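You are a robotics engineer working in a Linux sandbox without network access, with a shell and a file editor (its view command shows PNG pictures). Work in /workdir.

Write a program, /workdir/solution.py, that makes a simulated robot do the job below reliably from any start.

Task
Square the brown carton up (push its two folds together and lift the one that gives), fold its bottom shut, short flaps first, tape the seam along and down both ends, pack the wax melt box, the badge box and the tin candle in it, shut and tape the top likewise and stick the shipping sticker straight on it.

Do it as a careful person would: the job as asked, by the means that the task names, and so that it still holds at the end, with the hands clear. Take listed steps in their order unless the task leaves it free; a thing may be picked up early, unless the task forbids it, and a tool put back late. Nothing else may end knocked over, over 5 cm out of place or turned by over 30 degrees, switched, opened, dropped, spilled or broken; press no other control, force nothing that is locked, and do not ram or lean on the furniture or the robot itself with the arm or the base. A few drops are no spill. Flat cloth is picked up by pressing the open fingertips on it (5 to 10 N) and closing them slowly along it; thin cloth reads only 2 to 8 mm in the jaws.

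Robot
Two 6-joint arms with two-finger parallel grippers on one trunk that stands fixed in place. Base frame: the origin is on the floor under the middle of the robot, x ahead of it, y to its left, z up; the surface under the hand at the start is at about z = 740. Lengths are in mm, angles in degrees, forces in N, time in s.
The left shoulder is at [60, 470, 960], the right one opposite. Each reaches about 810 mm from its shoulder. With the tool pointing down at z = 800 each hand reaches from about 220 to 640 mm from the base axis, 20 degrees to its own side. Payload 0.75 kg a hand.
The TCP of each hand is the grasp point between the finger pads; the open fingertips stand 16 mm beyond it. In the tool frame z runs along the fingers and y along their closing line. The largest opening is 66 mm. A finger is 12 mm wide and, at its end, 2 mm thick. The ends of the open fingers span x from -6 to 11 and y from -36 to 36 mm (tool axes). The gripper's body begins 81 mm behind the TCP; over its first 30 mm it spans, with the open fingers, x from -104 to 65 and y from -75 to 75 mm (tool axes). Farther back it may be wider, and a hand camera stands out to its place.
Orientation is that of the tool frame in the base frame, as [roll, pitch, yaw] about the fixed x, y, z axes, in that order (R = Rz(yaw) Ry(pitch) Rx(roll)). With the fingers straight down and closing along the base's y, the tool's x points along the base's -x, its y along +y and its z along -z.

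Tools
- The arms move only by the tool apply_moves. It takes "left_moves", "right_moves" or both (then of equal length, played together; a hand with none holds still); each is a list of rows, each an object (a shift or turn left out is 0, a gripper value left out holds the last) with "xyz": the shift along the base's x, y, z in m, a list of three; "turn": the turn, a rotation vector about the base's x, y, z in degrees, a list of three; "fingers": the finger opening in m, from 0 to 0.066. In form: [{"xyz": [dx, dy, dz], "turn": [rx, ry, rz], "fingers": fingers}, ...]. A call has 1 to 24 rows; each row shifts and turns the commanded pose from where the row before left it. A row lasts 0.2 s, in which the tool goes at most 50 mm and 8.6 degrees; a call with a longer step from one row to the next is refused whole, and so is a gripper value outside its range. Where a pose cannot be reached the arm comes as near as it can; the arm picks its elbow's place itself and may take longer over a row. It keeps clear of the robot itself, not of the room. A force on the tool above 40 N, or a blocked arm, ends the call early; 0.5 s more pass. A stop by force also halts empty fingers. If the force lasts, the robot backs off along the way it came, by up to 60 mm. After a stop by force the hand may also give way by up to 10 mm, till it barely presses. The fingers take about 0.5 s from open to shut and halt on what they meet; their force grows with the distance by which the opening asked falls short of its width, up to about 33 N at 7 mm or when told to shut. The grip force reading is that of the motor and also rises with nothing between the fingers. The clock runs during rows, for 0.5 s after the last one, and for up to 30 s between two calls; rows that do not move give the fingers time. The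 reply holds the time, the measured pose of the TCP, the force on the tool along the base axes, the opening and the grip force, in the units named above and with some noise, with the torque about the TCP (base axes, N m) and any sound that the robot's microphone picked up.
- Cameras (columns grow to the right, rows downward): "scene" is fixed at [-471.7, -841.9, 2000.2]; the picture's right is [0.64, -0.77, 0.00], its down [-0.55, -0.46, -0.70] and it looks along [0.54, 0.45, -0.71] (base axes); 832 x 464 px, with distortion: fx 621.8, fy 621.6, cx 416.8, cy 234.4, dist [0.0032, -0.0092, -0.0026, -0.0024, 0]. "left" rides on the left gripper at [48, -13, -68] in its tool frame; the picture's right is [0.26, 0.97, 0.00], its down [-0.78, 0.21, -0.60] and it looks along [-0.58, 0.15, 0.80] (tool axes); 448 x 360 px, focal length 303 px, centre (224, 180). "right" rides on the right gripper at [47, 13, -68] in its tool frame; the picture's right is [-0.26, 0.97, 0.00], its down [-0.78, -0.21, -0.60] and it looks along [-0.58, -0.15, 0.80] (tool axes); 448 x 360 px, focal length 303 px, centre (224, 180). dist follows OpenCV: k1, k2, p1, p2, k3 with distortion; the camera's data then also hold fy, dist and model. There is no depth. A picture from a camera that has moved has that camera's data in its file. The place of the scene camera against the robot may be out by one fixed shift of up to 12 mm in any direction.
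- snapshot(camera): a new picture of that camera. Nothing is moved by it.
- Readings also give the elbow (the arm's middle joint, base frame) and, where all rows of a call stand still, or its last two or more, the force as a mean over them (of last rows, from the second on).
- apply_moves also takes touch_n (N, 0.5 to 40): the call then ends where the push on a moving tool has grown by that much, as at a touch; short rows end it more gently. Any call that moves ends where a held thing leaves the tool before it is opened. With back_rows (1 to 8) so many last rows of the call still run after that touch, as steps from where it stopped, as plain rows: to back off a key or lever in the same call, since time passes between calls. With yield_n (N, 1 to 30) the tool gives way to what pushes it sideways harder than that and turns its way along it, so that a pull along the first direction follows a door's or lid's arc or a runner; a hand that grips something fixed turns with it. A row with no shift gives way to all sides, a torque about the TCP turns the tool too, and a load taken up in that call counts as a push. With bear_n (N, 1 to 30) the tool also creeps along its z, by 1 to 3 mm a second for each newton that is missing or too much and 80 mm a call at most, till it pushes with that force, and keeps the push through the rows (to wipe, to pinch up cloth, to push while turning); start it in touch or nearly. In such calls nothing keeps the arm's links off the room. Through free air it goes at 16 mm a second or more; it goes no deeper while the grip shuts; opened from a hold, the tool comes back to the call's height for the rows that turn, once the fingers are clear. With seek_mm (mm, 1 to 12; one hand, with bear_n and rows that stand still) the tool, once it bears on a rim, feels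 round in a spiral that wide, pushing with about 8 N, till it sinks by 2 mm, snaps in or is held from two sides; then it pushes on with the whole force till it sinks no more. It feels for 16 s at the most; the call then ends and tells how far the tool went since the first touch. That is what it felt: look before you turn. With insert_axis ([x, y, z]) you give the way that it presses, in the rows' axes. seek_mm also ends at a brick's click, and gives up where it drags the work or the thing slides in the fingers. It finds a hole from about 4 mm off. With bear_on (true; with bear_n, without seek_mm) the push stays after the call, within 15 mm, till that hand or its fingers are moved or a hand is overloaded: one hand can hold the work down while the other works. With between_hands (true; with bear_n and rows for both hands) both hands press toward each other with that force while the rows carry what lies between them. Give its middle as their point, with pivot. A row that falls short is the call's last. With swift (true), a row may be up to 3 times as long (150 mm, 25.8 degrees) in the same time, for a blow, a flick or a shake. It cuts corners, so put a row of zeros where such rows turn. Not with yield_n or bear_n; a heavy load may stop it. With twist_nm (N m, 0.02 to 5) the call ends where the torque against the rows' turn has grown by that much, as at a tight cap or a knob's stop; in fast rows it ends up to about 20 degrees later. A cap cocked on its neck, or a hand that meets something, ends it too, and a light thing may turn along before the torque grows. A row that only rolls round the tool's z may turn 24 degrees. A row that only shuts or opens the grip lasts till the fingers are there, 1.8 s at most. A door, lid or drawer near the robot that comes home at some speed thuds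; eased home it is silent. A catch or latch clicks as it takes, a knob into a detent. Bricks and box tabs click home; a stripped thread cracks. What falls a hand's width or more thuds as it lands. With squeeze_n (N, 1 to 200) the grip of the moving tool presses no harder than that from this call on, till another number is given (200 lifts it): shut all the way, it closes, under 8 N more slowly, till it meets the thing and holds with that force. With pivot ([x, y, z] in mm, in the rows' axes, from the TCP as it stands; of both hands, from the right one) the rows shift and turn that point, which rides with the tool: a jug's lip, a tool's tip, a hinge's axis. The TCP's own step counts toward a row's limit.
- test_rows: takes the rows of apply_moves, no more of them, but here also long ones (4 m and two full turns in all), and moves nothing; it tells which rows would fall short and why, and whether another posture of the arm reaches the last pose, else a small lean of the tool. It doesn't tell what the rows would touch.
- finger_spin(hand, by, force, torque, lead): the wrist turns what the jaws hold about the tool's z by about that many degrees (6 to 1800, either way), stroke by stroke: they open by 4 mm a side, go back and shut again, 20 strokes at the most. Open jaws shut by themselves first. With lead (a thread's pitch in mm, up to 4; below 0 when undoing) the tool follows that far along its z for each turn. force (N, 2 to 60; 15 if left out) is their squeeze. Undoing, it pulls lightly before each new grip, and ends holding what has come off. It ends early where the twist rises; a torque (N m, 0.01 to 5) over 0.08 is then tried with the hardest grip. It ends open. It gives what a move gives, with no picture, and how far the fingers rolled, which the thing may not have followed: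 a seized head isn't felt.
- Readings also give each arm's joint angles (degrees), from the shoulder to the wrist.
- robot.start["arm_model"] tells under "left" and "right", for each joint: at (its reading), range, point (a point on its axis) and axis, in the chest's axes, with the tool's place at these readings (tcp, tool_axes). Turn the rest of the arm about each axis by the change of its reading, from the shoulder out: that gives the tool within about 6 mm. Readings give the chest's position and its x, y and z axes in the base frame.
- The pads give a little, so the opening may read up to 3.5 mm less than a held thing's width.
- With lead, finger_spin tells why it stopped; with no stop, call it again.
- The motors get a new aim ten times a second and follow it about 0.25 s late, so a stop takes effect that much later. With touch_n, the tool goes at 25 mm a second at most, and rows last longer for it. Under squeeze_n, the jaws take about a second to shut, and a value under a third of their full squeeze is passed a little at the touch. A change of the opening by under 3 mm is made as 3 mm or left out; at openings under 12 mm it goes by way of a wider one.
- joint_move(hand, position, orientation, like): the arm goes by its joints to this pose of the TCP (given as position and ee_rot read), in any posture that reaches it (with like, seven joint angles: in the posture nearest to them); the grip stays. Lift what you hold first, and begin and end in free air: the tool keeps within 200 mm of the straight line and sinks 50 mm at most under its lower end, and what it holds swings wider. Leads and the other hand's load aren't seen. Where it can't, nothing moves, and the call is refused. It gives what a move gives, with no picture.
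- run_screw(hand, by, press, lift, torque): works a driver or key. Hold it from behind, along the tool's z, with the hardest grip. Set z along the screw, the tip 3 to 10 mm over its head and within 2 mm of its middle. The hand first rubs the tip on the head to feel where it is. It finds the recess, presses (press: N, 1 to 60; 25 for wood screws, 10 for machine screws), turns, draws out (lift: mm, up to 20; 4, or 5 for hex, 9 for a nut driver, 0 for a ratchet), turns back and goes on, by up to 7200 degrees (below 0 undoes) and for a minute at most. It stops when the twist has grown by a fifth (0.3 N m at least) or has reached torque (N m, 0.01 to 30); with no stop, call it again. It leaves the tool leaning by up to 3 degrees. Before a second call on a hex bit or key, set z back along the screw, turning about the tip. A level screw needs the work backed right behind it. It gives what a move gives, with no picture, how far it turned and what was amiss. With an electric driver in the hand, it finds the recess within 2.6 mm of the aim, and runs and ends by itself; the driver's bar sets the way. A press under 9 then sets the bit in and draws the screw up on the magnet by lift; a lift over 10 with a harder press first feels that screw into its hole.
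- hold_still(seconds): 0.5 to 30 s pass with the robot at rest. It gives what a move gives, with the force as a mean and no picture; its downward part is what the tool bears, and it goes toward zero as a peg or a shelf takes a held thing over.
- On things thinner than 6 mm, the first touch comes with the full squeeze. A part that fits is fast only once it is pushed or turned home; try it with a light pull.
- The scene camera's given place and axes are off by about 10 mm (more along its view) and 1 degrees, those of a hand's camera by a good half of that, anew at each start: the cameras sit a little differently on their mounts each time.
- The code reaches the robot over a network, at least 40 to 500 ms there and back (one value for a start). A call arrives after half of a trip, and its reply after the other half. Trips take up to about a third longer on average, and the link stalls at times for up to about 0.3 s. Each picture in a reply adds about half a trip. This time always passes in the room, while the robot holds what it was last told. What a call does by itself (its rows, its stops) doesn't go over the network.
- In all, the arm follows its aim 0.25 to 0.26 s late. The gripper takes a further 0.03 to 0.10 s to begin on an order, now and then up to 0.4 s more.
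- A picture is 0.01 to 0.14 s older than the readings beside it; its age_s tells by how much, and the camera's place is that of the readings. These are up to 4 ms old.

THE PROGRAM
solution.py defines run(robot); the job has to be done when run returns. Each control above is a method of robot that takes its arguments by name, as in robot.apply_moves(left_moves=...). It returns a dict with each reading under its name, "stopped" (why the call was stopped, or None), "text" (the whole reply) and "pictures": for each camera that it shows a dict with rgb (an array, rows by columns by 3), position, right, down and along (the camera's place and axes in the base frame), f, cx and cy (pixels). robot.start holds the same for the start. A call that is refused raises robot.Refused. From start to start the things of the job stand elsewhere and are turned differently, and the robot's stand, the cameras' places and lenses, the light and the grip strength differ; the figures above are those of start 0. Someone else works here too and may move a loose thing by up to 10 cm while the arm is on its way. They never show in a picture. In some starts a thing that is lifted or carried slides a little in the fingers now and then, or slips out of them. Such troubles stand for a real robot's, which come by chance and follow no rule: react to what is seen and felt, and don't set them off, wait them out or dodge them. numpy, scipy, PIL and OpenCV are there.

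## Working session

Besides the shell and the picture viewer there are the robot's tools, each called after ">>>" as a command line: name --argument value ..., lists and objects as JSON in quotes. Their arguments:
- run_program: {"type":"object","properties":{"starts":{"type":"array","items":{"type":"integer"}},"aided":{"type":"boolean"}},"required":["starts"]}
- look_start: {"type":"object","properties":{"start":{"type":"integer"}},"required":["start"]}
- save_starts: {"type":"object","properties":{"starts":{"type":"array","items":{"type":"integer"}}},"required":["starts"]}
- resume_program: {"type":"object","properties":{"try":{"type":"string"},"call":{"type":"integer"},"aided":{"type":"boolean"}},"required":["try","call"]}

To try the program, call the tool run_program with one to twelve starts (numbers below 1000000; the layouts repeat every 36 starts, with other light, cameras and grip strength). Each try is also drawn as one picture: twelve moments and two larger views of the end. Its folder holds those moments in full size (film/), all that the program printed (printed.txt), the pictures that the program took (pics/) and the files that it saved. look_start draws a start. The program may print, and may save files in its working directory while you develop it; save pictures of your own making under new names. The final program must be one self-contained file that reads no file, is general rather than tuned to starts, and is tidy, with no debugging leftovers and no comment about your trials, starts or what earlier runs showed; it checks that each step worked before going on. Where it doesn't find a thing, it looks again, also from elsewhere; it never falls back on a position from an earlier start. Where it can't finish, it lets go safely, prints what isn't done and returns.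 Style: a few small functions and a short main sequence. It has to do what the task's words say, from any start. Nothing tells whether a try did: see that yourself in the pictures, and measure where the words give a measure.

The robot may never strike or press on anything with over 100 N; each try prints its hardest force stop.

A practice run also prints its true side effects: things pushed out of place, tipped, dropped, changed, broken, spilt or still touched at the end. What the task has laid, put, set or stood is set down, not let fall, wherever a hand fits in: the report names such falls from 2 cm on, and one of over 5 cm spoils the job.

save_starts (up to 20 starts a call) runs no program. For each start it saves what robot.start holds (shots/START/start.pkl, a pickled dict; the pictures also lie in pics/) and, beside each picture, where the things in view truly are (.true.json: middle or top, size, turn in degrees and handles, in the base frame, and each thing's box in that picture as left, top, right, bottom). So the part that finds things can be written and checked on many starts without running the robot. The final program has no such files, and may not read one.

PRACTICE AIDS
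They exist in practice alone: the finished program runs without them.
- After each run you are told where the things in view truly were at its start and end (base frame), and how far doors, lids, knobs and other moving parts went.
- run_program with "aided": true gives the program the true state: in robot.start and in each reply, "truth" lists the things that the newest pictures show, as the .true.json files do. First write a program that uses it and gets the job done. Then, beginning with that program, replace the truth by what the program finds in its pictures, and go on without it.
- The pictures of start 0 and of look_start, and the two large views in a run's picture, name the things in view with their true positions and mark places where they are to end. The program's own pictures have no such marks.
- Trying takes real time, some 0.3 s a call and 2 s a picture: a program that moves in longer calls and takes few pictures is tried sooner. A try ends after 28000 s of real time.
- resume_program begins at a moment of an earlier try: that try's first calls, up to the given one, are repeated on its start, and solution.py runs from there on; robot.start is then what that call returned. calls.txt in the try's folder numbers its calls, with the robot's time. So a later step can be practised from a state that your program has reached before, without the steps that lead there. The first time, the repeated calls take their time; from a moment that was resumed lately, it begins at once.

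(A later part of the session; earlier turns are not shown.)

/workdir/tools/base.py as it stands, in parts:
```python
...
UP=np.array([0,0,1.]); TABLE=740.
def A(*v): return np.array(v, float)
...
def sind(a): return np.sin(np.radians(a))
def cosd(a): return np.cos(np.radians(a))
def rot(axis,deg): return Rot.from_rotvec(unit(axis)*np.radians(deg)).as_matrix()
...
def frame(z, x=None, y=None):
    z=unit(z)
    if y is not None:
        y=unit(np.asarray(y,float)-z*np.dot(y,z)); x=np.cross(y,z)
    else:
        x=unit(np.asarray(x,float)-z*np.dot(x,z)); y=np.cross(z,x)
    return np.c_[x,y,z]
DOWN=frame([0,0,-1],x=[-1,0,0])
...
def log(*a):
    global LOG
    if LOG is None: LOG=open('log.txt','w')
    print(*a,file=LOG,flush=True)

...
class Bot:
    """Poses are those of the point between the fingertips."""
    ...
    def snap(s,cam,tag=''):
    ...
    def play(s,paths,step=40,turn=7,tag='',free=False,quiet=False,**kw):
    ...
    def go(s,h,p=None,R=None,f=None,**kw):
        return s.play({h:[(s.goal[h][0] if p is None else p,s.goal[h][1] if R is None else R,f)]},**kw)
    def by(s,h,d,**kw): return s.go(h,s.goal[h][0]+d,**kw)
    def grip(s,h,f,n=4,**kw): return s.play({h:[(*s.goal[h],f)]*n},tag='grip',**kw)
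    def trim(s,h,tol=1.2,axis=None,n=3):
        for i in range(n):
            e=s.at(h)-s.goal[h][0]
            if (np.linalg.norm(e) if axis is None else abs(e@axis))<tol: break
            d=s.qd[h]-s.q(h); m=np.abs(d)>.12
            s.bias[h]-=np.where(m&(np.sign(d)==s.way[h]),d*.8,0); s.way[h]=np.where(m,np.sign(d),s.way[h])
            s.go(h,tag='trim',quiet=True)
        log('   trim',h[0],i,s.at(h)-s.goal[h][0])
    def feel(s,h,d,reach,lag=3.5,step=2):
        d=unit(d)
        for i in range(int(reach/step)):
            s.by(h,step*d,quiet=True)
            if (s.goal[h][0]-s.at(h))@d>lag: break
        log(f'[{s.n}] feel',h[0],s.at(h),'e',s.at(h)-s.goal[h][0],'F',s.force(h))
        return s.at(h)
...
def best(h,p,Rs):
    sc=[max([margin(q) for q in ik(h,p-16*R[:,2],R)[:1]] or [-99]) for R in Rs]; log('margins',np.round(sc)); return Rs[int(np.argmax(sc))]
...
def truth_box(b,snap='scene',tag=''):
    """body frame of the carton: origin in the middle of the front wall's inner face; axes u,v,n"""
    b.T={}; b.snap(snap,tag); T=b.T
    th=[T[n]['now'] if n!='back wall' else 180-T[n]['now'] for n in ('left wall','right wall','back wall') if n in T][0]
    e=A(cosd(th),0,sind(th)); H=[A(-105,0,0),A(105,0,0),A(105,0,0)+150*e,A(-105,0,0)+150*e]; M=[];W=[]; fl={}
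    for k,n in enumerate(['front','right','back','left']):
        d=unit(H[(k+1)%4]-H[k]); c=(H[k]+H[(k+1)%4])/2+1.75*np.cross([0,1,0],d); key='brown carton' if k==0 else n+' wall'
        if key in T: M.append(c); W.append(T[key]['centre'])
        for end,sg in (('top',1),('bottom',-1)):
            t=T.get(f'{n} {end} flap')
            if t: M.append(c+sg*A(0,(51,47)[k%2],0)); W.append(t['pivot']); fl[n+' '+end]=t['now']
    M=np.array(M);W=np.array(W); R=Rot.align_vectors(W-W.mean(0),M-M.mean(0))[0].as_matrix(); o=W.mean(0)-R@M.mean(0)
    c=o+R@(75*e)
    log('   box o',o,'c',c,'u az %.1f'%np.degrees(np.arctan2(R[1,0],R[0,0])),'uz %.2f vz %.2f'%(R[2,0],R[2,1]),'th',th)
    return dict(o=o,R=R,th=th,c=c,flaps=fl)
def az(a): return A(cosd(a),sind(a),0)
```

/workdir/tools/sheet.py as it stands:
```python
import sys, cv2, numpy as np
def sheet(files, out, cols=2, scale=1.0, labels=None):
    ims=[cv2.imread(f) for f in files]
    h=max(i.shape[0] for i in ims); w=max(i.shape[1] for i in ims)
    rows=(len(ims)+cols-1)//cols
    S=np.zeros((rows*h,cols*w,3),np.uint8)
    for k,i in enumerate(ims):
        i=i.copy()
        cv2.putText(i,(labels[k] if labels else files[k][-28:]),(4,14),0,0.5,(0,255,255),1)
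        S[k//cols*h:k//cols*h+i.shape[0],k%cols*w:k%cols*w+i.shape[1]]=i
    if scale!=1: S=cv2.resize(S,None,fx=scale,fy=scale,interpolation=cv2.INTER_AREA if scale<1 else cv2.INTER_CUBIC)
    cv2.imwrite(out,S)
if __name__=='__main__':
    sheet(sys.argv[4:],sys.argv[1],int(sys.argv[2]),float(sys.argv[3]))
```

View /workdir/start0/pics/000_scene.png

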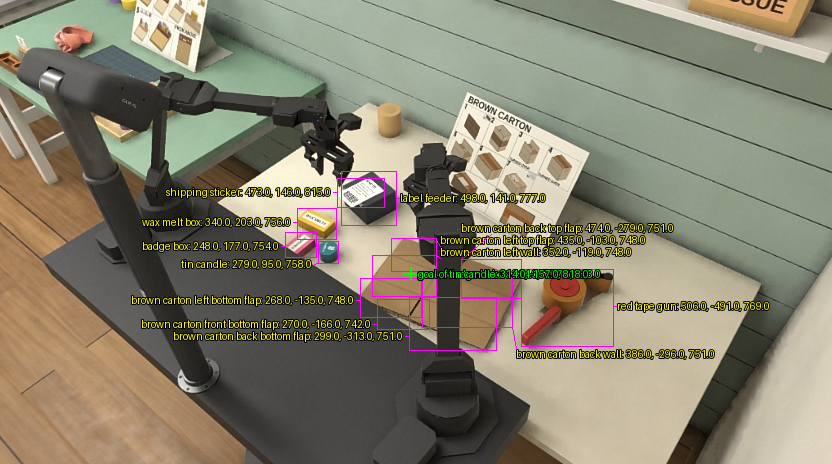

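```bash
cd /workdir; tools/lg 024_start33; ls runs/024_start33 runs/024_start33/film; cat tools/show.py; cat shots/33/pics/*scene*.true.json 2>/dev/null | head -c 6000; ls shots/33 shots/33/pics
```

```text
 [1] snap scene bbf=0 btf=0 bw=178 fbf=0 ftf=0 lbf=0 lw=2 rbf=0 rtf=-0 rw=2 ([445.0, -65.0, 742.0], -99.0, 0)
 box o [444.7 -65.4 743.7] c [433.2 -139.5 746.3] u az -98.9 uz -0.00 vz 0.00 th 2.0
margins [-1. 27.]
[2] l [308.5 -27.9 808.4] e [-0.3 1.1 -1.5] F [0 2 0] op 0.0 q [70 37 86 -27 40 -9]
[2] r [375.3 -327.3 809.8] e [1.7 -1.7 0.2] F [1 0 0] op 19.8 q [-1 18 134 70 48 -51]
[3] l [309.1 -29. 753.5] e [0.4 -0. 1.6] F [0 0 1] op 0.0 q [70 43 86 -31 35 -4]
[3] r [378.3 -326.4 768.3] e [4.7 -0.9 8.7] F [-9 0 27] op 19.8 q [-2 27 133 78 46 -62]
[10] feel l [310. -30.9 742.1] e [1.3 -1.9 4.2] F [-4.6 10.8 10.8]
[11] r [382.6 -326.6 769.1] e [8.9 -1.1 11.5] F [-3 0 8] op 19.8 q [-2 27 133 79 46 -62]
 stopped in row 1 (right hand): the force on the tool passed its limit at 45 N (the readings are from after the stop); the commanded pose is now the measured one
[13] feel r [385. -326.4 769.3] e [2.4 0.2 4.2] F [-10. -0.7 26.3]
[14] l [310.2 -32.4 754.9] e [1.4 -3.5 8.4] F [1 -2 -1] op 0.0 q [70 44 85 -32 35 -3]
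 trim l 2 [0.8 0.7 0.2]
 trim l 1 [1. 0. 0.3]
 trim l 0 [0.4 0. -0.3]
 trim l 0 [0.9 -0.1 0.4]
 trim l 0 [-0. 0.4 -0.4]
[26] feel l [330.3 -35.2 745.5] e [1.8 -3.2 7. ] F [-3.1 4.8 8.2]
 [27] snap scene bbf=0 btf=0 bw=178 fbf=-0 lbf=0 lw=2 rbf=-0 rtf=-0 rw=2 ([455.0, -59.0, 742.0], -100.0, 0)
 box o [454.8 -59.5 743.7] c [442.1 -133.4 746.3] u az -99.7 uz -0.00 vz 0.00 th 2.0
[28] r [382.1 -320.6 770.9] e [2.3 -2. 0.5] F [2 0 1] op 19.8 q [0 26 133 81 45 -63]
[29] r [384. -292. 768.3] e [-0.7 -1.7 -2.1] F [-3 -2 4] op 19.8 q [5 27 131 82 44 -59]
[30] crack r [391.2 -245.4 863.9] e [-1.5 -1.4 -2.8] F [1 -1 -3] op 19.8 q [14 11 127 68 45 -30]
 [31] snap scene bbf=0 btf=0 bw=178 fbf=-0 ftf=0 lbf=0 ltf=0 lw=2 rtf=-0 ([455.0, -60.0, 742.0], -100.0, 0)
 box o [455. -60.5 743.7] c [442.4 -134.4 746.4] u az -99.6 uz 0.00 vz -0.00 th 2.0
[32] down r [382.3 -291. 786.6] e [-2.3 0. -1.3] F [1 1 1] op 19.8 q [5 23 132 78 45 -54]
 [33] snap scene bbf=0 btf=0 bw=178 fbf=-0 lbf=0 lw=2 rbf=-0 rtf=-0 rw=2 ([455.0, -61.0, 742.0], -100.0, 0)
 box o [455.4 -60.6 743.7] c [442.9 -134.5 746.3] u az -99.6 uz -0.00 vz 0.00 th 2.0
[34] l [313. -33. 749.7] e [-0.8 -3.5 1.2] F [2 -4 -2] op 0.0 q [70 45 84 -31 35 -3]
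[35] l [313. -31.2 828.4] e [-0.7 -1.7 -0.1] F [0 -1 -2] op 0.0 q [70 36 83 -26 43 -10]
 [36] snap scene bbf=0 btf=0 bw=178 fbf=-0 lbf=0 lw=2 rbf=-0 rtf=-0 rw=2 ([454.0, -59.0, 742.0], -100.0, 0)
 box o [454.1 -59.4 743.7] c [441.6 -133.3 746.3] u az -99.6 uz -0.00 vz 0.00 th 2.0
[37] l [441. 62.6 828.9] e [-3.9 -3.3 -1.3] F [-2 2 2] op 0.0 q [36 37 86 45 46 -176]
 left hand out of reach, approached as far as the arm can: row 13 (row 13: joint 6 at its end (1 is at the shoulder); short by 11.0 mm and 6.0 degrees)
[38] l [440.6 63.5 817.8] e [-4.3 -2.4 63.6] F [-3 2 1] op 0.0 q [36 38 86 45 46 -176]
 left hand out of reach, approached as far as the arm can: row 1 (row 1: joint 6 at its end (1 is at the shoulder); short by 38.0 mm and 1.0 degrees)
[48] l [440.4 63.9 793. ] e [-0.2 0.4 -4.8] F [-2 2 1] op 0.0 q [36 41 85 45 44 -176]
 left hand out of reach, approached as far as the arm can: row 1 (row 1: joint 6 at its end (1 is at the shoulder); short by 4.0 mm and 1.0 degrees)
[53] feel l [440.3 63.8 776.6] e [-0.1 -0.1 -6.3] F [-1.6 1.4 1.1]
[54] l [440.3 50.1 771.5] e [-1.7 0.9 -7.2] F [-3 1 1] op 0.0 q [37 45 82 45 44 -175]
 [55] snap scene bbf=0 btf=0 bw=178 fbf=-0 lbf=0 ltf=0 lw=2 rbf=-0 rtf=-0 rw=2 ([454.0, -59.0, 742.0], -100.0, 0)
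 box o [454. -59.3 743.7] c [441.5 -133.2 746.2] u az -99.6 uz -0.00 vz -0.00 th 2.0
[56] r [384.7 -279.4 788. ] e [-1.8 -0.7 -2.4] F [0 0 -3] op 19.8 q [8 23 131 80 43 -53]
 [57] snap scene bbf=0 btf=0 bw=178 fbf=-0 ftf=0 lbf=0 ltf=0 lw=2 rtf=-0 rw=2 ([454.0, -59.0, 742.0], -100.0, 0)
 box o [453.9 -59.3 743.7] c [441.5 -133.3 746.3] u az -99.6 uz -0.00 vz -0.00 th 2.0
[58] th25 r [387. -264.5 823.7] e [-1.9 -0. -2.5] F [0 0 -2] op 19.8 q [10 17 130 74 44 -42]
 [59] snap scene bbf=0 btf=0 bw=178 fbf=-0 ftf=0 lbf=0 ltf=0 lw=2 rbf=-0 ([454.0, -59.0, 742.0], -100.0, 0)
 box o [454. -59.3 743.7] c [441.6 -133.2 746.4] u az -99.5 uz 0.00 vz 0.00 th 2.0
[60] th40 r [390.9 -245.2 855.2] e [-1.4 -1.1 -2.4] F [0 0 -2] op 19.8 q [13 13 127 69 45 -32]
 [61] snap scene bbf=0 btf=0 bw=178 fbf=-0 ftf=0 lbf=0 ltf=0 lw=2 rtf=-0 ([454.0, -59.0, 742.0], -100.0, 0)
 box o [453.9 -59.3 743.7] c [441.5 -133.2 746.4] u az -99.6 uz 0.00 vz -0.00 th 2.0
[62] th55 r [394.9 -221.9 881.2] e [-1.5 -1.6 -2.4] F [0 1 -2] op 19.8 q [17 10 124 66 44 -24]
 [63] snap scene bbf=0 btf=0 bw=178 fbf=-0 ftf=0 lbf=0 ltf=0 lw=2 rtf=-0 rw=2 ([454.0, -59.0, 742.0], -100.0, 0)
 box o [453.9 -59.3 743.7] c [441.5 -133.3 746.3] u az -99.6 uz -0.00 vz -0.00 th 2.0
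[64] th70 r [399.4 -192.7 895.7] e [-1.9 -1.3 -4.1] F [-4 -1 1] op 19.8 q [22 10 120 63 43 -16]
 [65] snap scene bbf=0 btf=0 bw=178 fbf=-0 ftf=0 lbf=0 ltf=0 lw=2 rbf=-0 rw=2 ([454.0, -59.0, 742.0], -100.0, 0)
 box o [454. -59.3 743.7] c [441.5 -133.2 746.3] u az -99.5 uz -0.00 vz 0.00 th 2.0
[66] th85 r [404.5 -160.8 901. ] e [-2.1 -0.8 -5.2] F [-2 -2 0] op 19.8 q [26 12 116 62 41 -10]
 [67] snap scene bbf=0 btf=0 bw=178 fbf=-0 ftf=0 lbf=0 ltf=0 lw=2 rbf=-0 rw=2 ([454.0, -59.0, 742.0], -100.0, 0)
 box o [454. -59.3 743.7] c [441.5 -133.2 746.3] u az -99.5 uz -0.00 vz 0.00 th 2.0
[68] l [444.7 66.6 779. ] e [-4. -22. -9.8] F [3 -2 -2] op 0.0 q [35 43 83 44 45 -175]
 left hand out of reach, approached as far as the arm can: row 2 (row 2: joint 6 at its end (1 is at the shoulder); short by 22.0 mm and 1.0 degrees)
 [69] snap scene bbf=0 btf=0 bw=178 fbf=-0 ftf=0 lbf=0 ltf=0 lw=2 rbf=-0 rw=2 ([454.0, -59.0, 742.0], -100.0, 0)
 box o [454. -59.3 743.7] c [441.5 -133.2 746.3] u az -99.5 uz -0.00 vz 0.00 th 2.0
[70] l [457.7 124.9 937.3] e [3. -0.9 8.2] F [0 0 -2] op 0.0 q [29 25 82 36 64 -166]
[71] th105 r [411.8 -115. 895.7] e [-2.5 -0.3 -6.1] F [-3 -2 0] op 19.8 q [32 17 109 61 38 -5]
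 [72] snap scene bbf=0 btf=0 bw=178 fbf=-0 ftf=0 lbf=0 ltf=0 lw=2 rbf=-0 rw=2 ([454.0, -59.0, 742.0], -100.0, 0)
 box o [454. -59.3 743.7] c [441.5 -133.2 746.3] u az -99.5 uz -0.00 vz 0.00 th 2.0
[73] th125 r [417.6 -74.9 874.2] e [-3.5 -0.9 -6.3] F [-3 -2 1] op 19.8 q [36 24 103 62 35 -3]
 [74] snap scene bbf=0 btf=0 bw=178 fbf=-0 ftf=0 lbf=0 ltf=0 lw=2 rbf=-0 rw=2 ([454.0, -59.0, 742.0], -100.0, 0)
 box o [454. -59.3 743.7] c [441.5 -133.2 746.3] u az -99.5 uz -0.00 vz 0.00 th 2.0
[75] back r [407.2 -153.3 906.6] e [-0.3 1. -2.2] F [3 2 -1] op 19.8 q [27 13 114 61 41 -8]
 [76] snap scene bbf=0 btf=0 bw=178 fbf=-0 ftf=0 lbf=0 lw=2 rbf=-0 rtf=-0 rw=2 ([454.0, -59.0, 742.0], -100.0, 0)
 box o [454. -59.4 743.7] c [441.5 -133.3 746.3] u az -99.6 uz -0.00 vz 0.00 th 2.0
[77] r [403.4 -183. 935.9] e [0.8 0.9 -2.8] F [2 1 -1] op 19.8 q [23 7 116 57 46 -6]
 [78] snap scene bbf=0 btf=0 bw=178 fbf=-0 lbf=0 lw=2 rbf=-0 rtf=-0 rw=2 ([454.0, -59.0, 742.0], -100.0, 0)
 box o [454.1 -59.4 743.7] c [441.6 -133.3 746.3] u az -99.6 uz -0.00 vz 0.00 th 2.0
 [79] snap scene bbf=0 btf=0 bw=178 fbf=-0 lbf=0 lw=2 rbf=-0 rtf=-0 rw=2 ([454.0, -59.0, 742.0], -100.0, 0)
 box o [454.1 -59.4 743.7] c [441.6 -133.3 746.3] u az -99.6 uz -0.00 vz 0.00 th 2.0
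runs/024_start33:
calls.txt
film
film.png
log.txt
pics
printed.txt
shots.pkl
solution.py
v001_scene.png
v027_scene.png
v031_scene.png
v033_scene.png
v036_scene.png
v055_scene.png
v057_scene.png
v059_scene.png
v061_scene.png
v063_scene.png
v065_scene.png
v067_scene.png
v069_scene.png
v072_scene.png
v074_scene.png
v076_scene.png
v078_scene.png
v079_scene.png

runs/024_start33/film:
00_0s.png
01_17s.png
02_31s.png
03_42s.png
04_54s.png
05_62s.png
06_80s.png
07_83s.png
08_87s.png
09_92s.png
10_97s.png
11_117s.png
import sys,glob,os
sys.path.insert(0,'/workdir/tools')
from sheet import sheet
import cv2,numpy as np
# usage: show.py [run|-] cols width n n n ...   (n: picture numbers; 'all', 'scene', 'left', 'right')
run=sorted(glob.glob('/workdir/runs/*'))[-1] if sys.argv[1]=='-' else glob.glob(f'/workdir/runs/{sys.argv[1]}*')[0]
cols=int(sys.argv[2]); W=int(sys.argv[3]); fs=sorted(glob.glob(run+'/v*_*.png')); sel=[]
for a in sys.argv[4:]:
    if a=='all': sel+=[f for f in fs if '/000_' not in f]
    elif a=='film': sel+=sorted(glob.glob(run+'/film/*.png'))
    elif a in('scene','left','right'): sel+=[f for f in fs if a in os.path.basename(f) and '/000_' not in f]
    elif '-' in a:
        lo,hi=a.rstrip('slr').split('-'); c=a[-1] if a[-1] in 'slr' else ''
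        sel+=[f for f in fs if int(lo)<=int(os.path.basename(f).split('_')[0][1:])<=int(hi) and os.path.basename(f).split('_')[1].startswith(c)]
    else: sel+=[f for f in fs if int(os.path.basename(f).split('_')[0][1:])==int(a)]
ims=[]
for f in sel:
    i=cv2.imread(f); h=int(W*(0.56 if all('scene' in g or 'film' in g for g in sel) else 0.8)); k=min(W/i.shape[1],h/i.shape[0])
    i=cv2.resize(i,None,fx=k,fy=k,interpolation=cv2.INTER_AREA if k<1 else cv2.INTER_CUBIC)
    o=np.zeros((h,W,3),np.uint8); o[:min(h,i.shape[0]),:min(W,i.shape[1])]=i[:h,:W]
    cv2.putText(o,os.path.basename(f)[:-4],(3,14),0,0.5,(0,255,255),1); ims.append(o)
while len(ims)%cols: ims.append(ims[0]*0)
cv2.imwrite('/workdir/view/a.png',np.vstack([np.hstack(ims[i:i+cols]) for i in range(0,len(ims),cols)]))
{"time_s": 0.0, "things": [{"name": "brown carton", "centre": [469.0, -5.0, 742.0], "size": [210.0, 101.0, 4.0], "yaw": -90.0, "tilt": 0, "foot_top_z": [740.0, 743.0]}, {"name": "wax melt box", "centre": [469.0, 180.0, 756.0], "size": [100.0, 52.0, 32.0], "yaw": 0.0, "tilt": 0, "foot_top_z": [740.0, 772.0], "box": [346, 137, 405, 178]}, {"name": "brown carton inside", "top": [424.0, -5.0, 818.0], "size": [198.0, 138.0], "yaw": -90.0}, {"name": "badge box", "centre": [612.0, 133.0, 754.0], "size": [75.0, 50.0, 28.0], "yaw": 179.0, "tilt": 0, "foot_top_z": [740.0, 768.0], "box": [434, 144, 481, 180]}, {"name": "tin candle", "centre": [457.0, 272.0, 758.0], "size": [54.0, 54.0, 36.0], "yaw": 40.0, "tilt": 0, "foot_top_z": [740.0, 776.0], "box": [345, 108, 373, 140]}, {"name": "shipping sticker", "centre": [554.0, 290.0, 815.0], "size": [76.0, 114.0, 0.0], "yaw": -90.0, "tilt": 0, "foot_top_z": [814.0, 816.0], "box": [372, 70, 440, 105]}, {"name": "brown carton front bottom flap", "centre": [380.0, -5.0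, 742.0], "handles": [[350.0, 29.0, 742.0]], "moves": "turns", "axis": [0.0, 1.0, 0.0], "pivot": [418.0, -5.0, 742.0], "now": 0.0, "shut_open": [90.0, 0.0], "box": [316, 208, 375, 276]}, {"name": "brown carton back bottom flap", "centre": [380.0, -155.0, 751.0], "handles": [[350.0, -189.0, 751.0]], "moves": "turns", "axis": [0.0, -1.0, 0.0], "pivot": [418.0, -155.0, 751.0], "now": 0.0, "shut_open": [90.0, 0.0], "box": [329, 266, 408, 399]}, {"name": "brown carton left bottom flap", "centre": [384.0, 25.0, 748.0], "handles": [[354.0, 1.0, 749.0]], "moves": "turns", "axis": [0.0, -1.0, 0.03], "pivot": [422.0, 25.0, 748.0], "now": 0.0, "shut_open": [90.0, 0.0], "box": [318, 198, 378, 274]}, {"name": "label feeder", "centre": [580.0, 290.0, 777.0], "size": [120.0, 118.0, 75.0], "yaw": -90.0, "tilt": 0, "foot_top_z": [740.0, 815.0], "box": [383, 62, 457, 139]}, {"name": "brown carton right bottom flap", "centre": [384.0, -185.0, 744.0], "handles": [[354.0, -161.0, 744.0]], "moves": "turns", "axis": [0.0, 1.0, -0.03], "pivot": [422.0, -185.0, 744.0], "now": -0.0, "shut_open": [90.0, 0.0], "box": [357, 386, 407, 399]}, {"name": "brown carton left wall", "centre": [469.0, 25.0, 748.0], "moves": "turns", "axis": [-1.0, 0.0, 0.0], "pivot": [469.0, -50.0, 749.0], "now": 2.0, "shut_open": [90.0, 0.0], "box": [360, 187, 435, 264]}, {"name": "brown carton back wall", "centre": [469.0, -155.0, 751.0], "moves": "turns", "axis": [-1.0, 0.0, 0.0], "pivot": [469.0, -260.0, 749.0], "now": 178.0, "shut_open": [90.0, 0.0], "box": [375, 252, 478, 388]}, {"name": "brown carton right wall", "centre": [469.0, -185.0, 744.0], "moves": "turns", "axis": [-1.0, 0.0, 0.0], "pivot": [469.0, -110.0, 743.0], "now": 2.0, "shut_open": [90.0, 0.0], "box": [411, 371, 475, 389]}, {"name": "brown carton left top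 flap", "centre": [554.0, 25.0, 748.0], "handles": [[584.0, 25.0, 748.0]], "moves": "turns", "axis": [0.0, 1.0, -0.03], "pivot": [516.0, 25.0, 748.0], "now": 0.0, "shut_open": [90.0, 0.0], "box": [412, 180, 478, 252]}, {"name": "brown carton front top flap", "centre": [558.0, -5.0, 742.0], "handles": [[588.0, -5.0, 742.0]], "moves": "turns", "axis": [0.0, -1.0, 0.0], "pivot": [520.0, -5.0, 742.0], "now": 0.0, "shut_open": [90.0, 0.0], "box": [436, 182, 480, 253]}]}shots/33:
pics
start.pkl

shots/33/pics:
000_left.json
000_left.png
000_left.true.json
000_right.json
000_right.png
000_right.true.json
000_scene.json
000_scene.png
000_scene.true.json
```

```bash
cd /workdir; cat tools/layouts.py; python3 tools/layouts.py; ls -la view
```

```text
import json,glob,numpy as np,cv2
def truth(s):
    T={}
    for f in glob.glob(f'/workdir/shots/{s}/pics/*.true.json'):
        d=json.load(open(f))
        for t in (d if isinstance(d,list) else d.get('things',d)): T[t['name']]=t
    return T
if __name__=='__main__':
  ims=[]; k=.2
  for s in range(36):
    T=truth(s); im=np.full((135,270,3),255,np.uint8); px=lambda P:np.int32([( (470-p[1])*k,(800-p[0])*k) for p in P])
    cv2.line(im,*map(tuple,px([(170,470),(170,-870)])),(0,0,0)); cv2.circle(im,tuple(px([(400,0)])[0]),2,(0,0,255),-1)
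    for n,col in (('brown carton',(60,120,180)),('wax melt box',(0,200,220)),('badge box',(180,80,255)),('tin candle',(160,160,0)),('label feeder',(120,0,0)),('red tape gun',(0,0,220))):
        t=T.get(n)
        if not t: continue
        a=np.radians(t['yaw']); u=np.array([np.cos(a),np.sin(a)]); v=np.array([-u[1],u[0]]); c=np.array(t['centre'][:2]); L,W=t['size'][:2]
        if n=='brown carton': c=c+75*u; L,W=360,252
        cv2.polylines(im,[px([c+u*L/2*i+v*W/2*j for i,j in((1,1),(1,-1),(-1,-1),(-1,1))])],True,col,1,cv2.LINE_AA)
    cv2.putText(im,str(s),(2,12),0,.45,(0,0,0)); cv2.rectangle(im,(0,0),(269,134),(200,200,200)); ims.append(im)
  cv2.imwrite('/workdir/view/a.png',np.vstack([np.hstack(ims[i:i+6]) for i in range(0,36,6)]))
total 4304
drwxr-xr-x 2 agent agent    4096 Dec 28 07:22 .
drwxr-xr-x 8 agent agent    4096 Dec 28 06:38 ..
-rw-r--r-- 1 agent agent  212275 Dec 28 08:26 a.png
-rw-r--r-- 1 agent agent 3198106 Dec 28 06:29 b.png
-rw-r--r-- 1 agent agent  984223 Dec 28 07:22 cal.pkl
```

View /workdir/view/a.png

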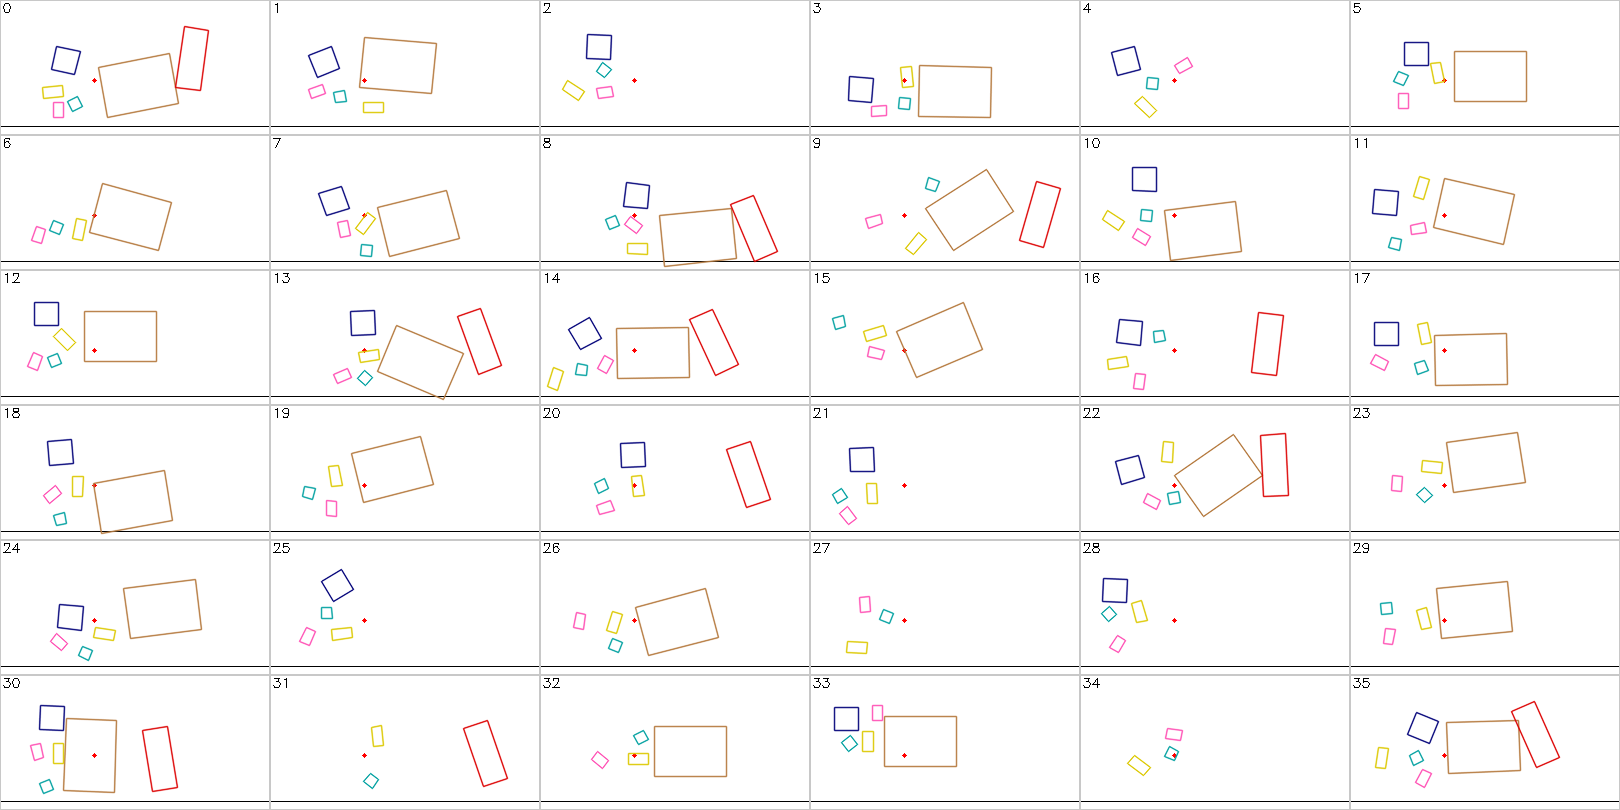

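```bash
cd /workdir; cat tools/e11.py | head -30; cat > tools/e16.py <<'E'
def gun_frame(t):
    return A(*t['centre']),rot(UP,t['yaw'])
def run(robot):
    b=Bot(robot)
    b.go('right',A(400,-330,1000),DOWN,66,free=True); b.snap('right'); b.snap('scene')
    log(b.T['red tape gun'])
    c,G=gun_frame(b.T['red tape gun'])
    R=frame(-UP,x=-G[:,0]); p=c+G@A(-50,-17,0); p[2]=TABLE+14
    b.go('right',p+120*UP,R,50,free=True); b.go('right',p,free=True); b.grip('right',0)
    b.by('right',80*UP); b.by('right',A(-30,-230,0)); b.by('right',-77*UP,step=20); b.grip('right',50); b.by('right',150*UP)
    B=truth_box(b); log(b.T.get('red tape gun')); u,v=B['R'][:,0],B['R'][:,1]; o=B['o']*A(1,1,0)+TABLE*UP
    P=lambda a,c,z:o+a*u+c*v+z*UP
    RL=frame(sind(25)*v-cosd(25)*UP+.15*u,y=-v); RL=best('left',P(-15,-140,20),[RL,RL@rot(UP,180)])
    RR=frame(-u-UP,x=-v)
    b.play({'left':[(P(-15,-145,70),RL,0)],'right':[(P(275,-30,100),RR,20)]},free=True)
    b.play({'left':[(P(-15,-145,12),RL,0)],'right':[(P(275,-30,20),RR,20)]},free=True)
    z0=b.feel('left',-UP,30)[2]-TABLE; z1=b.feel('right',-UP,30)[2]-TABLE
    b.go('left',P(-15,-145,z0+4.5)); b.trim('left',axis=UP,tol=.7)
    b.go('right',P(275,-30,z1+1.5)); b.go('right',P(246,-30,z1+1.5),step=6)
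    for i in range(5): b.by('left',6*v,tag='in',quiet=True); b.trim('left',axis=UP,tol=1)
    b.feel('left',-UP,20,lag=7)
    B=truth_box(b); o=B['o']*A(1,1,0)+TABLE*UP; u,v=B['R'][:,0],B['R'][:,1]
    def fold(th,push,press=0):
        du=np.interp(th,[2,45,90,125],[-9.6,-12.8,-3.6,4.7]); dz=np.interp(th,[2,45],[1,-3.6])
        return (P(105+150*cosd(th)+du-push,-30,3.5+150*sind(th)+dz+z1-8.3)-press*(cosd(th)*u+sind(th)*UP),RR)
    b.go('right',*fold(2,6),step=6)
    b.play({'right':[fold(t,6) for t in range(5,46,4)]},tag='crack'); truth_box(b)
    b.play({'right':[fold(t,3) for t in range(41,8,-4)]},tag='down'); truth_box(b)
    b.by('left',-15*v+10*UP); b.by('left',80*UP)
    B=truth_box(b); o=B['o']*A(1,1,0)+TABLE*UP; u,v=B['R'][:,0],B['R'][:,1]
    RL=frame(sind(38)*u-cosd(38)*UP,x=-v)
    b.go('left',P(-122,-30,90),RL,free=True); b.go('left',P(-122,-30,14),free=True)
    z0=b.feel('left',-UP,30)[2]-TABLE
    b.go('left',P(-105,-30,z0+2),step=6); truth_box(b)
    b.go('right',*fold(10,15),step=6); truth_box(b)
    for a in (10,25,40,55,70):
        b.play({'right':[fold(t,np.interp(t,[10,40,85],[18,15,6]),np.interp(t,[55,85],[0,4])) for t in (a+5,a+10,a+15)]},tag=f'th{a+15}'); truth_box(b)
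    b.by('left',-40*u+10*UP); truth_box(b); b.by('left',-60*u+150*UP)
    for a in (85,105):
        b.play({'right':[fold(t,6,4) for t in (a+5,a+10,a+15,a+20)]},tag=f'th{a+20}'); truth_box(b)
    b.play({'right':[fold(t,0,2) for t in range(120,89,-5)]},tag='back'); truth_box(b)
    b.by('right',30*u+30*UP); truth_box(b)
    robot.hold_still(seconds=20); truth_box(b)
E
cat tools/base.py tools/e16.py > solution.py; cat tools/lg
```

```text
def gunlog(b):
    t=b.T['red tape gun']; log('   gun',t['centre'],t['yaw'],t['tilt'],t['handles'],[ (k,v) for k,v in t.items() if k not in('name','centre','size','yaw','tilt','foot_top_z','handles','box')], [n for n in b.T if 'tape' in n])
def run(robot):
    b=Bot(robot)
    b.jump('left',A(330,300,1000),DOWN)
    Rg=rot(UP,10); o=A(483,-416,769)+Rg@A(141.5,-50.5,0); G=gun_grasp(0,-1)
    p,R=held(G,o,Rg)
    b.jump('right',p+150*UP,R)
    b.go('right',p+45*UP,R,50,free=True); b.trim('right')
    b.snap('right')
    b.go('right',p,R,50,free=True); b.trim('right')
    b.grip('right',0,6); b.snap('right'); gunlog(b)
    b.by('right',100*UP,step=15,tag='lift'); b.snap('right'); gunlog(b)
    d=A(-1,0,0)
    b.by('right',100*UP,free=True)
    b.go('right',*held(G,A(540,-200,850),gunR(d,80)),free=True,tag='upright'); b.trim('right')
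    b.snap('right'); gunlog(b)
    b.jump('left',A(440,60,900),frame(A(.2,-1,-.7),x=A(0,0,1))); b.snap('left'); b.snap('scene')
    z=A(.2,-.5,-1)
    b.go('left',A(469,10,790),frame(z,x=A(0,0,1)),0,free=True); b.go('left',A(469,10,760),free=True); b.feel('left',-UP,30,lag=6)
    b.go('right',*held(G,A(540,-200,780),gunR(d,80)),free=True)
    b.feel('right',-UP,40)
    b.snap('right'); gunlog(b); b.snap('left')
    for i in range(4):
        b.by('right',30*d,step=10,tag='roll')
    b.snap('right'); gunlog(b); b.snap('left'); b.snap('scene')
#!/bin/bash
cat $(ls -d /workdir/runs/${1}* | tail -1)/log.txt | tr -s ' ' | sed 's/\[ /[/g; s/the commanded pose now.*got//; s/the force on the tool changed by as much as was asked/TOUCH/'
```

>>> resume_program --try "023_start33" --call 39 --aided true

```text
start 33: the program crashed; ended at 45 s after 12 calls; force stops 0; side effects: none; picture: runs/025_start33/film.png
truly, at the start (base frame, mm): brown carton middle [469.0, -5.0, 742.0], turned -90.0 degrees; wax melt box middle [469.0, 180.0, 756.0], turned 0.0 degrees; brown carton inside top [424.0, -5.0, 818.0], turned -90.0 degrees; badge box middle [612.0, 133.0, 754.0], turned 179.0 degrees; tin candle middle [457.0, 272.0, 758.0], turned 40.0 degrees; shipping sticker middle [554.0, 290.0, 815.0], turned -90.0 degrees; brown carton front bottom flap middle [380.0, -5.0, 742.0], turned to 0.0 degrees (shut 90.0, open 0.0); brown carton back bottom flap middle [380.0, -155.0, 751.0], turned to 0.0 degrees (shut 90.0, open 0.0); brown carton left bottom flap middle [384.0, 25.0, 748.0], turned to 0.0 degrees (shut 90.0, open 0.0); label feeder middle [580.0, 290.0, 777.0], turned -90.0 degrees; brown carton right bottom flap middle [384.0, -185.0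, 744.0], turned to -0.0 degrees (shut 90.0, open 0.0); brown carton left wall middle [469.0, 25.0, 748.0], turned to 2.0 degrees (shut 90.0, open 0.0); brown carton back wall middle [469.0, -155.0, 751.0], turned to 178.0 degrees (shut 90.0, open 0.0); brown carton right wall middle [469.0, -185.0, 744.0], turned to 2.0 degrees (shut 90.0, open 0.0); brown carton left top flap middle [554.0, 25.0, 748.0], turned to 0.0 degrees (shut 90.0, open 0.0); brown carton front top flap middle [558.0, -5.0, 742.0], turned to 0.0 degrees (shut 90.0, open 0.0)
truly, at the end (base frame, mm): wax melt box middle [469.0, 180.0, 756.0], turned 0.0 degrees; brown carton inside top [401.0, -59.0, 818.0], turned -99.0 degrees; badge box middle [612.0, 133.0, 754.0], turned 179.0 degrees; tin candle middle [457.0, 272.0, 758.0], turned 40.0 degrees; shipping sticker middle [554.0, 290.0, 815.0], turned -90.0 degrees; red tape gun middle [456.0, -646.0, 769.0], turned 7.0 degrees; label feeder middle [580.0, 290.0, 777.0], turned -90.0 degrees
truly, parts that move: brown carton front bottom flap turns from 90 (shut) to 0 (open) degrees: 0 at the start, 0 to 0 on the way, 0 at the end; brown carton back bottom flap turns from 90 (shut) to 0 (open) degrees: 0 at the start, 0 to 0 on the way, 0 at the end; brown carton left bottom flap turns from 90 (shut) to 0 (open) degrees: 0 at the start, 0 to 0 on the way, 0 at the end; brown carton right bottom flap turns from 90 (shut) to 0 (open) degrees: -0 at the start, -0 to -0 on the way, 0 at the end; brown carton left wall turns from 90 (shut) to 0 (open) degrees: 2 at the start, 2 to 2 on the way, 2 at the end; brown carton back wall turns from 90 (shut) to 0 (open) degrees: 178 at the start, 178 to 178 on the way, 178 at the end; brown carton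 right wall turns from 90 (shut) to 0 (open) degrees: 2 at the start, 2 to 2 on the way, 2 at the end; brown carton left top flap turns from 90 (shut) to 0 (open) degrees: 0 at the start, 0 to 0 on the way, 0 at the end
Traceback (most recent call last):
  File "solution.py", line 184, in run
    B=truth_box(b); log(b.T.get('red tape gun')); u,v=B['R'][:,0],B['R'][:,1]; o=B['o']*A(1,1,0)+TABLE*UP
  File "solution.py", line 161, in truth_box
    th=[T[n]['now'] if n!='back wall' else 180-T[n]['now'] for n in ('left wall','right wall','back wall') if n in T][0]
       ~~~~~~~~~~~~~~~~~~~~~~~~~~~~~~~~~~~~~~~~~~~~~~~~~~~~~~~~~~~~~~~~~~~~~~~~~~~~~~~~~~~~~~~~~~~~~~~~~~~~~~~~~~~~~~^^^
IndexError: list index out of range
```

```bash
cd /workdir; python3 - <<'E'
s=open('tools/base.py').read()
s=s.replace("""    b.T={}; b.snap(snap,tag); T=b.T
    th=[""","""    b.T={}; T=b.T
    for cam in [snap]+[c for c in ('scene','right','left') if c!=snap]:
        b.snap(cam,tag)
        if any(n in T for n in ('left wall','right wall','back wall')) and sum('flap' in n for n in T)>=3: break
    else:
        log('   box not seen'); return getattr(b,'B',None)
    th=[""")
s=s.replace("    return dict(o=o,R=R,th=th,c=c,flaps=fl)","    b.B=dict(o=o,R=R,th=th,c=c,flaps=fl); return b.B")
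open('tools/base.py','w').write(s)
s=open('tools/e16.py').read()
a=s.index("    b.go('right',A(400,-330,1000)"); e=s.index("    B=truth_box(b); log")
s=s[:a]+"    b.go('right',A(380,-330,900),DOWN,66,free=True)\n"+s[e:]
open('tools/e17.py','w').write(s)
E
cat runs/025_start33/calls.txt | tail -14; cat tools/base.py tools/e17.py > solution.py
```

```text
38 30.9 s apply_moves
39 30.9 s snapshot
40 33.1 s apply_moves
41 33.2 s snapshot
42 33.3 s snapshot
43 34.9 s apply_moves
44 36.1 s apply_moves
45 37.5 s apply_moves
46 38.6 s apply_moves
47 40.4 s apply_moves
48 41.7 s apply_moves
49 43.3 s apply_moves
50 44.9 s apply_moves
51 44.9 s snapshot
```

>>> resume_program --try "025_start33" --call 50 --aided true

```text
start 33: the program ran to its end; ended at 135 s after 81 calls; force stops 0; side effects: order sticker feed is still touched; picture: runs/026_start33/film.png
truly, at the start (base frame, mm): brown carton middle [469.0, -5.0, 742.0], turned -90.0 degrees; wax melt box middle [469.0, 180.0, 756.0], turned 0.0 degrees; brown carton inside top [424.0, -5.0, 818.0], turned -90.0 degrees; badge box middle [612.0, 133.0, 754.0], turned 179.0 degrees; tin candle middle [457.0, 272.0, 758.0], turned 40.0 degrees; shipping sticker middle [554.0, 290.0, 815.0], turned -90.0 degrees; brown carton front bottom flap middle [380.0, -5.0, 742.0], turned to 0.0 degrees (shut 90.0, open 0.0); brown carton back bottom flap middle [380.0, -155.0, 751.0], turned to 0.0 degrees (shut 90.0, open 0.0); brown carton left bottom flap middle [384.0, 25.0, 748.0], turned to 0.0 degrees (shut 90.0, open 0.0); label feeder middle [580.0, 290.0, 777.0], turned -90.0 degrees; brown carton right bottom flap middle [384.0, -185.0, 744.0], turned to -0.0 degrees (shut 90.0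, open 0.0); brown carton left wall middle [469.0, 25.0, 748.0], turned to 2.0 degrees (shut 90.0, open 0.0); brown carton back wall middle [469.0, -155.0, 751.0], turned to 178.0 degrees (shut 90.0, open 0.0); brown carton right wall middle [469.0, -185.0, 744.0], turned to 2.0 degrees (shut 90.0, open 0.0); brown carton left top flap middle [554.0, 25.0, 748.0], turned to 0.0 degrees (shut 90.0, open 0.0); brown carton front top flap middle [558.0, -5.0, 742.0], turned to 0.0 degrees (shut 90.0, open 0.0)
truly, at the end (base frame, mm): wax melt box middle [466.0, 186.0, 756.0], turned -10.0 degrees; brown carton inside top [432.0, -14.0, 818.0], turned -102.0 degrees; badge box middle [612.0, 133.0, 754.0], turned 179.0 degrees; tin candle middle [457.0, 272.0, 758.0], turned 40.0 degrees; shipping sticker middle [546.0, 304.0, 815.0], turned -99.0 degrees; brown carton left bottom flap middle [398.0, 24.0, 749.0], turned to 0.2 degrees (shut 90.0, open 0.0); brown carton left wall middle [482.0, 6.0, 749.0], turned to 2.5 degrees (shut 90.0, open 0.0); brown carton front bottom flap middle [388.0, -5.0, 742.0], turned to 0.2 degrees (shut 90.0, open 0.0); brown carton back wall middle [443.0, -170.0, 752.0], turned to 177.5 degrees (shut 90.0, open 0.0); label feeder middle [572.0, 300.0, 777.0], turned -99.0 degrees; brown carton back bottom flap middle [357.0, -151.0, 752.0], turned to 0.1 degrees (shut 90.0, open 0.0); brown carton right wall middle [437.0, -200.0, 745.0], turned to 2.5 degrees (shut 90.0, open 0.0); brown carton right bottom flap middle [354.0, -181.0, 745.0], turned to -0.0 degrees (shut 90.0, open 0.0); brown carton left top flap middle [565.0, -12.0, 749.0], turned to -0.8 degrees (shut 90.0, open 0.0); brown carton back top flap middle [530.0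, -189.0, 752.0], turned to 0.3 degrees (shut 90.0, open 0.0); brown carton right top flap middle [520.0, -217.0, 745.0], turned to -0.0 degrees (shut 90.0, open 0.0)
truly, parts that move: brown carton front bottom flap turns from 90 (shut) to 0 (open) degrees: 0 at the start, -0.5 to 0.2 on the way, 0.2 at the end; brown carton back bottom flap turns from 90 (shut) to 0 (open) degrees: 0 at the start, 0 to 0.1 on the way, 0.1 at the end; brown carton left bottom flap turns from 90 (shut) to 0 (open) degrees: 0 at the start, -0.2 to 0.6 on the way, 0.2 at the end; brown carton right bottom flap turns from 90 (shut) to 0 (open) degrees: -0 at the start, -0 to -0 on the way, -0 at the end; brown carton left wall turns from 90 (shut) to 0 (open) degrees: 2 at the start, 2 to 8.4 on the way, 2.5 at the end; brown carton back wall turns from 90 (shut) to 0 (open) degrees: 178 at the start, 171.6 to 178 on the way, 177.5 at the end; brown carton right wall turns from 90 (shut) to 0 (open) degrees: 2 at the start, 2 to 8.4 on the way, 2.5 at the end; brown carton left top flap turns from 90 (shut) to 0 (open) degrees: 0 at the start, -0.8 to 0.1 on the way, -0.8 at the end
```

```bash
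cd /workdir; tools/lg | grep -v snap
```

```text
[1] r [380.4 -330. 906.3] e [0.4 0. 6.3] F [-2 -1 0] op 65.8 q [24 4 112 -1 64 25]
 box o [444.5 -65.8 743.7] c [432.8 -139.9 746.3] u az -99.0 uz -0.00 vz 0.00 th 2.0
None
margins [-1. 27.]
[3] l [301.5 -28.2 808.8] e [-2.2 0.2 -1.1] F [-1 3 0] op 0.0 q [71 37 86 -27 41 -8]
[3] r [372.2 -335.6 843.5] e [0.3 -2.8 3.6] F [0 0 0] op 19.8 q [-3 10 134 63 50 -42]
[4] l [302.1 -29.6 752.3] e [-1.5 -1.3 0.3] F [-1 0 1] op 0.0 q [71 43 86 -32 34 -3]
[4] r [371. -334.5 757.3] e [-0.9 -1.8 -2.6] F [-2 0 1] op 19.8 q [-3 28 134 79 46 -65]
[11] feel l [305.4 -29.9 742.4] e [1.8 -1.5 4.4] F [-4.5 8.6 8.3]
[20] feel r [371.8 -335. 746.2] e [-0.1 -2.3 4.3] F [-6.8 -3.5 14.7]
[21] l [306.7 -32. 751.4] e [3.1 -3.7 4.6] F [1 -2 -1] op 0.0 q [70 44 86 -32 34 -2]
 trim l 2 [1.2 0.3 0.7]
[24] r [373.3 -334.6 751.5] e [1.4 -1.8 3.9] F [2 0 -3] op 19.8 q [-3 30 133 80 46 -67]
[25] r [374.5 -305.3 749. ] e [-1.9 -1.2 1.4] F [-2 -1 2] op 19.8 q [3 30 133 84 44 -66]
 trim l 1 [0.4 -0.3 -0.1]
 trim l 0 [1.2 2.7 -0.5]
 trim l 0 [0.4 2.1 -0.2]
 trim l 0 [0.4 1.7 -0.6]
 trim l 0 [-0.4 1.5 -0.7]
[36] feel l [336. -35.3 745.6] e [2.7 -2.3 8.8] F [-3.4 8.4 11.2]
 box o [457.6 -73.1 744.1] c [442.7 -146.5 747. ] u az -101.5 uz -0.00 vz 0.00 th 2.3
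[38] r [381. -306.8 748.6] e [0.3 -5.1 1.1] F [-2 -3 1] op 20.0 q [3 30 132 84 43 -65]
[39] crack r [389.2 -255.4 844.7] e [-0.8 0.1 1. ] F [-1 2 -2] op 19.8 q [12 14 129 70 44 -35]
 box o [473.7 -23.7 755.1] c [458.1 -95. 772.5] u az -102.2 uz 0.09 vz 0.02 th 8.3
[41] down r [380.6 -303.1 766.6] e [0.1 -0.7 1.7] F [1 0 2] op 19.8 q [3 27 132 81 44 -60]
 box o [475.3 -23.5 743.9] c [459.4 -96.7 747. ] u az -102.3 uz -0.00 vz 0.00 th 2.5
[43] l [320.4 -30.2 748. ] e [1.8 -0.1 1.2] F [1 -4 -1] op 0.0 q [69 45 84 -30 34 -5]
[44] l [319.2 -27.8 827.6] e [0.6 2.3 0.8] F [1 -1 -3] op 0.0 q [69 36 84 -25 43 -12]
 box o [475.3 -23.5 743.9] c [459.4 -96.7 747. ] u az -102.3 uz -0.00 vz 0.00 th 2.5
[46] l [474.6 105.1 830.8] e [2.6 3. 0.6] F [-3 2 0] op 0.0 q [28 40 79 45 57 -8]
[47] l [472.2 102.7 753.8] e [0.2 0.6 -0.5] F [-2 2 1] op 0.0 q [28 49 80 49 51 -15]
[54] feel l [474.7 101.9 743.9] e [2.7 -0.2 3.7] F [-4.8 2.9 7.4]
[55] l [470.5 87. 745.6] e [2.2 1.6 -0.5] F [-3 3 3] op 0.0 q [30 51 77 50 50 -15]
 box o [475.3 -23.5 743.9] c [459.4 -96.7 747. ] u az -102.3 uz -0.00 vz 0.00 th 2.5
[57] r [396.6 -241.4 767.2] e [-0.9 -2. 0. ] F [-2 0 3] op 19.8 q [14 29 127 86 40 -54]
 box o [475.3 -23.5 743.9] c [459.4 -96.7 747. ] u az -102.3 uz -0.00 vz 0.00 th 2.5
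[59] th25 r [400.5 -227.6 802.2] e [-0.1 -2.3 -0.7] F [0 1 -1] op 19.8 q [17 23 125 79 40 -42]
 box o [475.3 -23.5 743.9] c [459.3 -96.7 747. ] u az -102.3 uz -0.00 vz 0.00 th 2.5
[61] th40 r [404.8 -206.4 834. ] e [-0.2 -1.2 -0.3] F [0 0 -1] op 19.8 q [20 19 123 74 40 -32]
 box o [475.3 -23.5 743.9] c [459.4 -96.7 747. ] u az -102.3 uz -0.00 vz -0.00 th 2.5
[63] th55 r [409.9 -185.2 860.2] e [-0.3 -3.7 -0.1] F [0 0 -2] op 19.8 q [23 17 119 68 40 -22]
 box o [475.3 -23.5 743.9] c [459.4 -96.7 747. ] u az -102.3 uz -0.00 vz -0.00 th 2.5
[65] th70 r [415.7 -155. 874.1] e [-0.7 -2.1 -2.6] F [-2 -1 1] op 19.8 q [27 17 114 64 39 -13]
 box o [475.3 -23.5 743.9] c [459.4 -96.7 747. ] u az -102.3 uz -0.00 vz 0.00 th 2.5
[67] th85 r [422.7 -124.5 880.8] e [-0.5 -2.7 -2.2] F [-3 -1 0] op 19.8 q [30 20 108 61 38 -7]
 box o [475.3 -23.5 743.9] c [459.4 -96.7 747. ] u az -102.3 uz -0.00 vz 0.00 th 2.5
[69] l [477.3 122.5 757.1] e [0.4 -2.1 0.9] F [4 -2 -2] op 0.0 q [26 48 81 49 53 -18]
 box o [475.3 -23.5 743.9] c [459.4 -96.7 747. ] u az -102.3 uz -0.00 vz 0.00 th 2.5
[71] l [450.4 146.6 765.6] e [-39.3 -36.6 -140.7] F [-1 1 2] op 0.0 q [24 46 83 45 61 -14]
 stopped in row 5 (left hand): the arm was blocked; the commanded pose is now the measured one
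[72] th105 r [431. -82.5 876.4] e [-2. -5.6 -2.3] F [-3 -2 1] op 19.8 q [35 25 101 58 36 0]
 box o [475.3 -23.5 743.9] c [459.4 -96.7 747. ] u az -102.3 uz -0.00 vz 0.00 th 2.5
[74] th125 r [439.5 -42.8 854.3] e [-2.3 -6.2 -3. ] F [-3 -2 1] op 19.8 q [38 32 94 57 34 3]
 box o [475.2 -23.4 743.9] c [459.3 -96.7 747. ] u az -102.3 uz -0.00 vz -0.00 th 2.5
[76] back r [425.4 -118.9 887.9] e [1. -2.7 2.3] F [4 1 -1] op 19.8 q [31 20 107 60 39 -5]
 box o [475.3 -23.5 743.9] c [459.4 -96.7 747. ] u az -102.3 uz -0.00 vz 0.00 th 2.5
[78] r [418.1 -147.9 918.3] e [0.1 -2.5 2.7] F [2 2 -2] op 19.8 q [27 13 110 57 42 -4]
 box o [475.3 -23.5 743.9] c [459.4 -96.7 747. ] u az -102.3 uz -0.00 vz 0.00 th 2.5
 box o [475.3 -23.5 743.9] c [459.4 -96.7 747. ] u az -102.3 uz -0.00 vz 0.00 th 2.5
```

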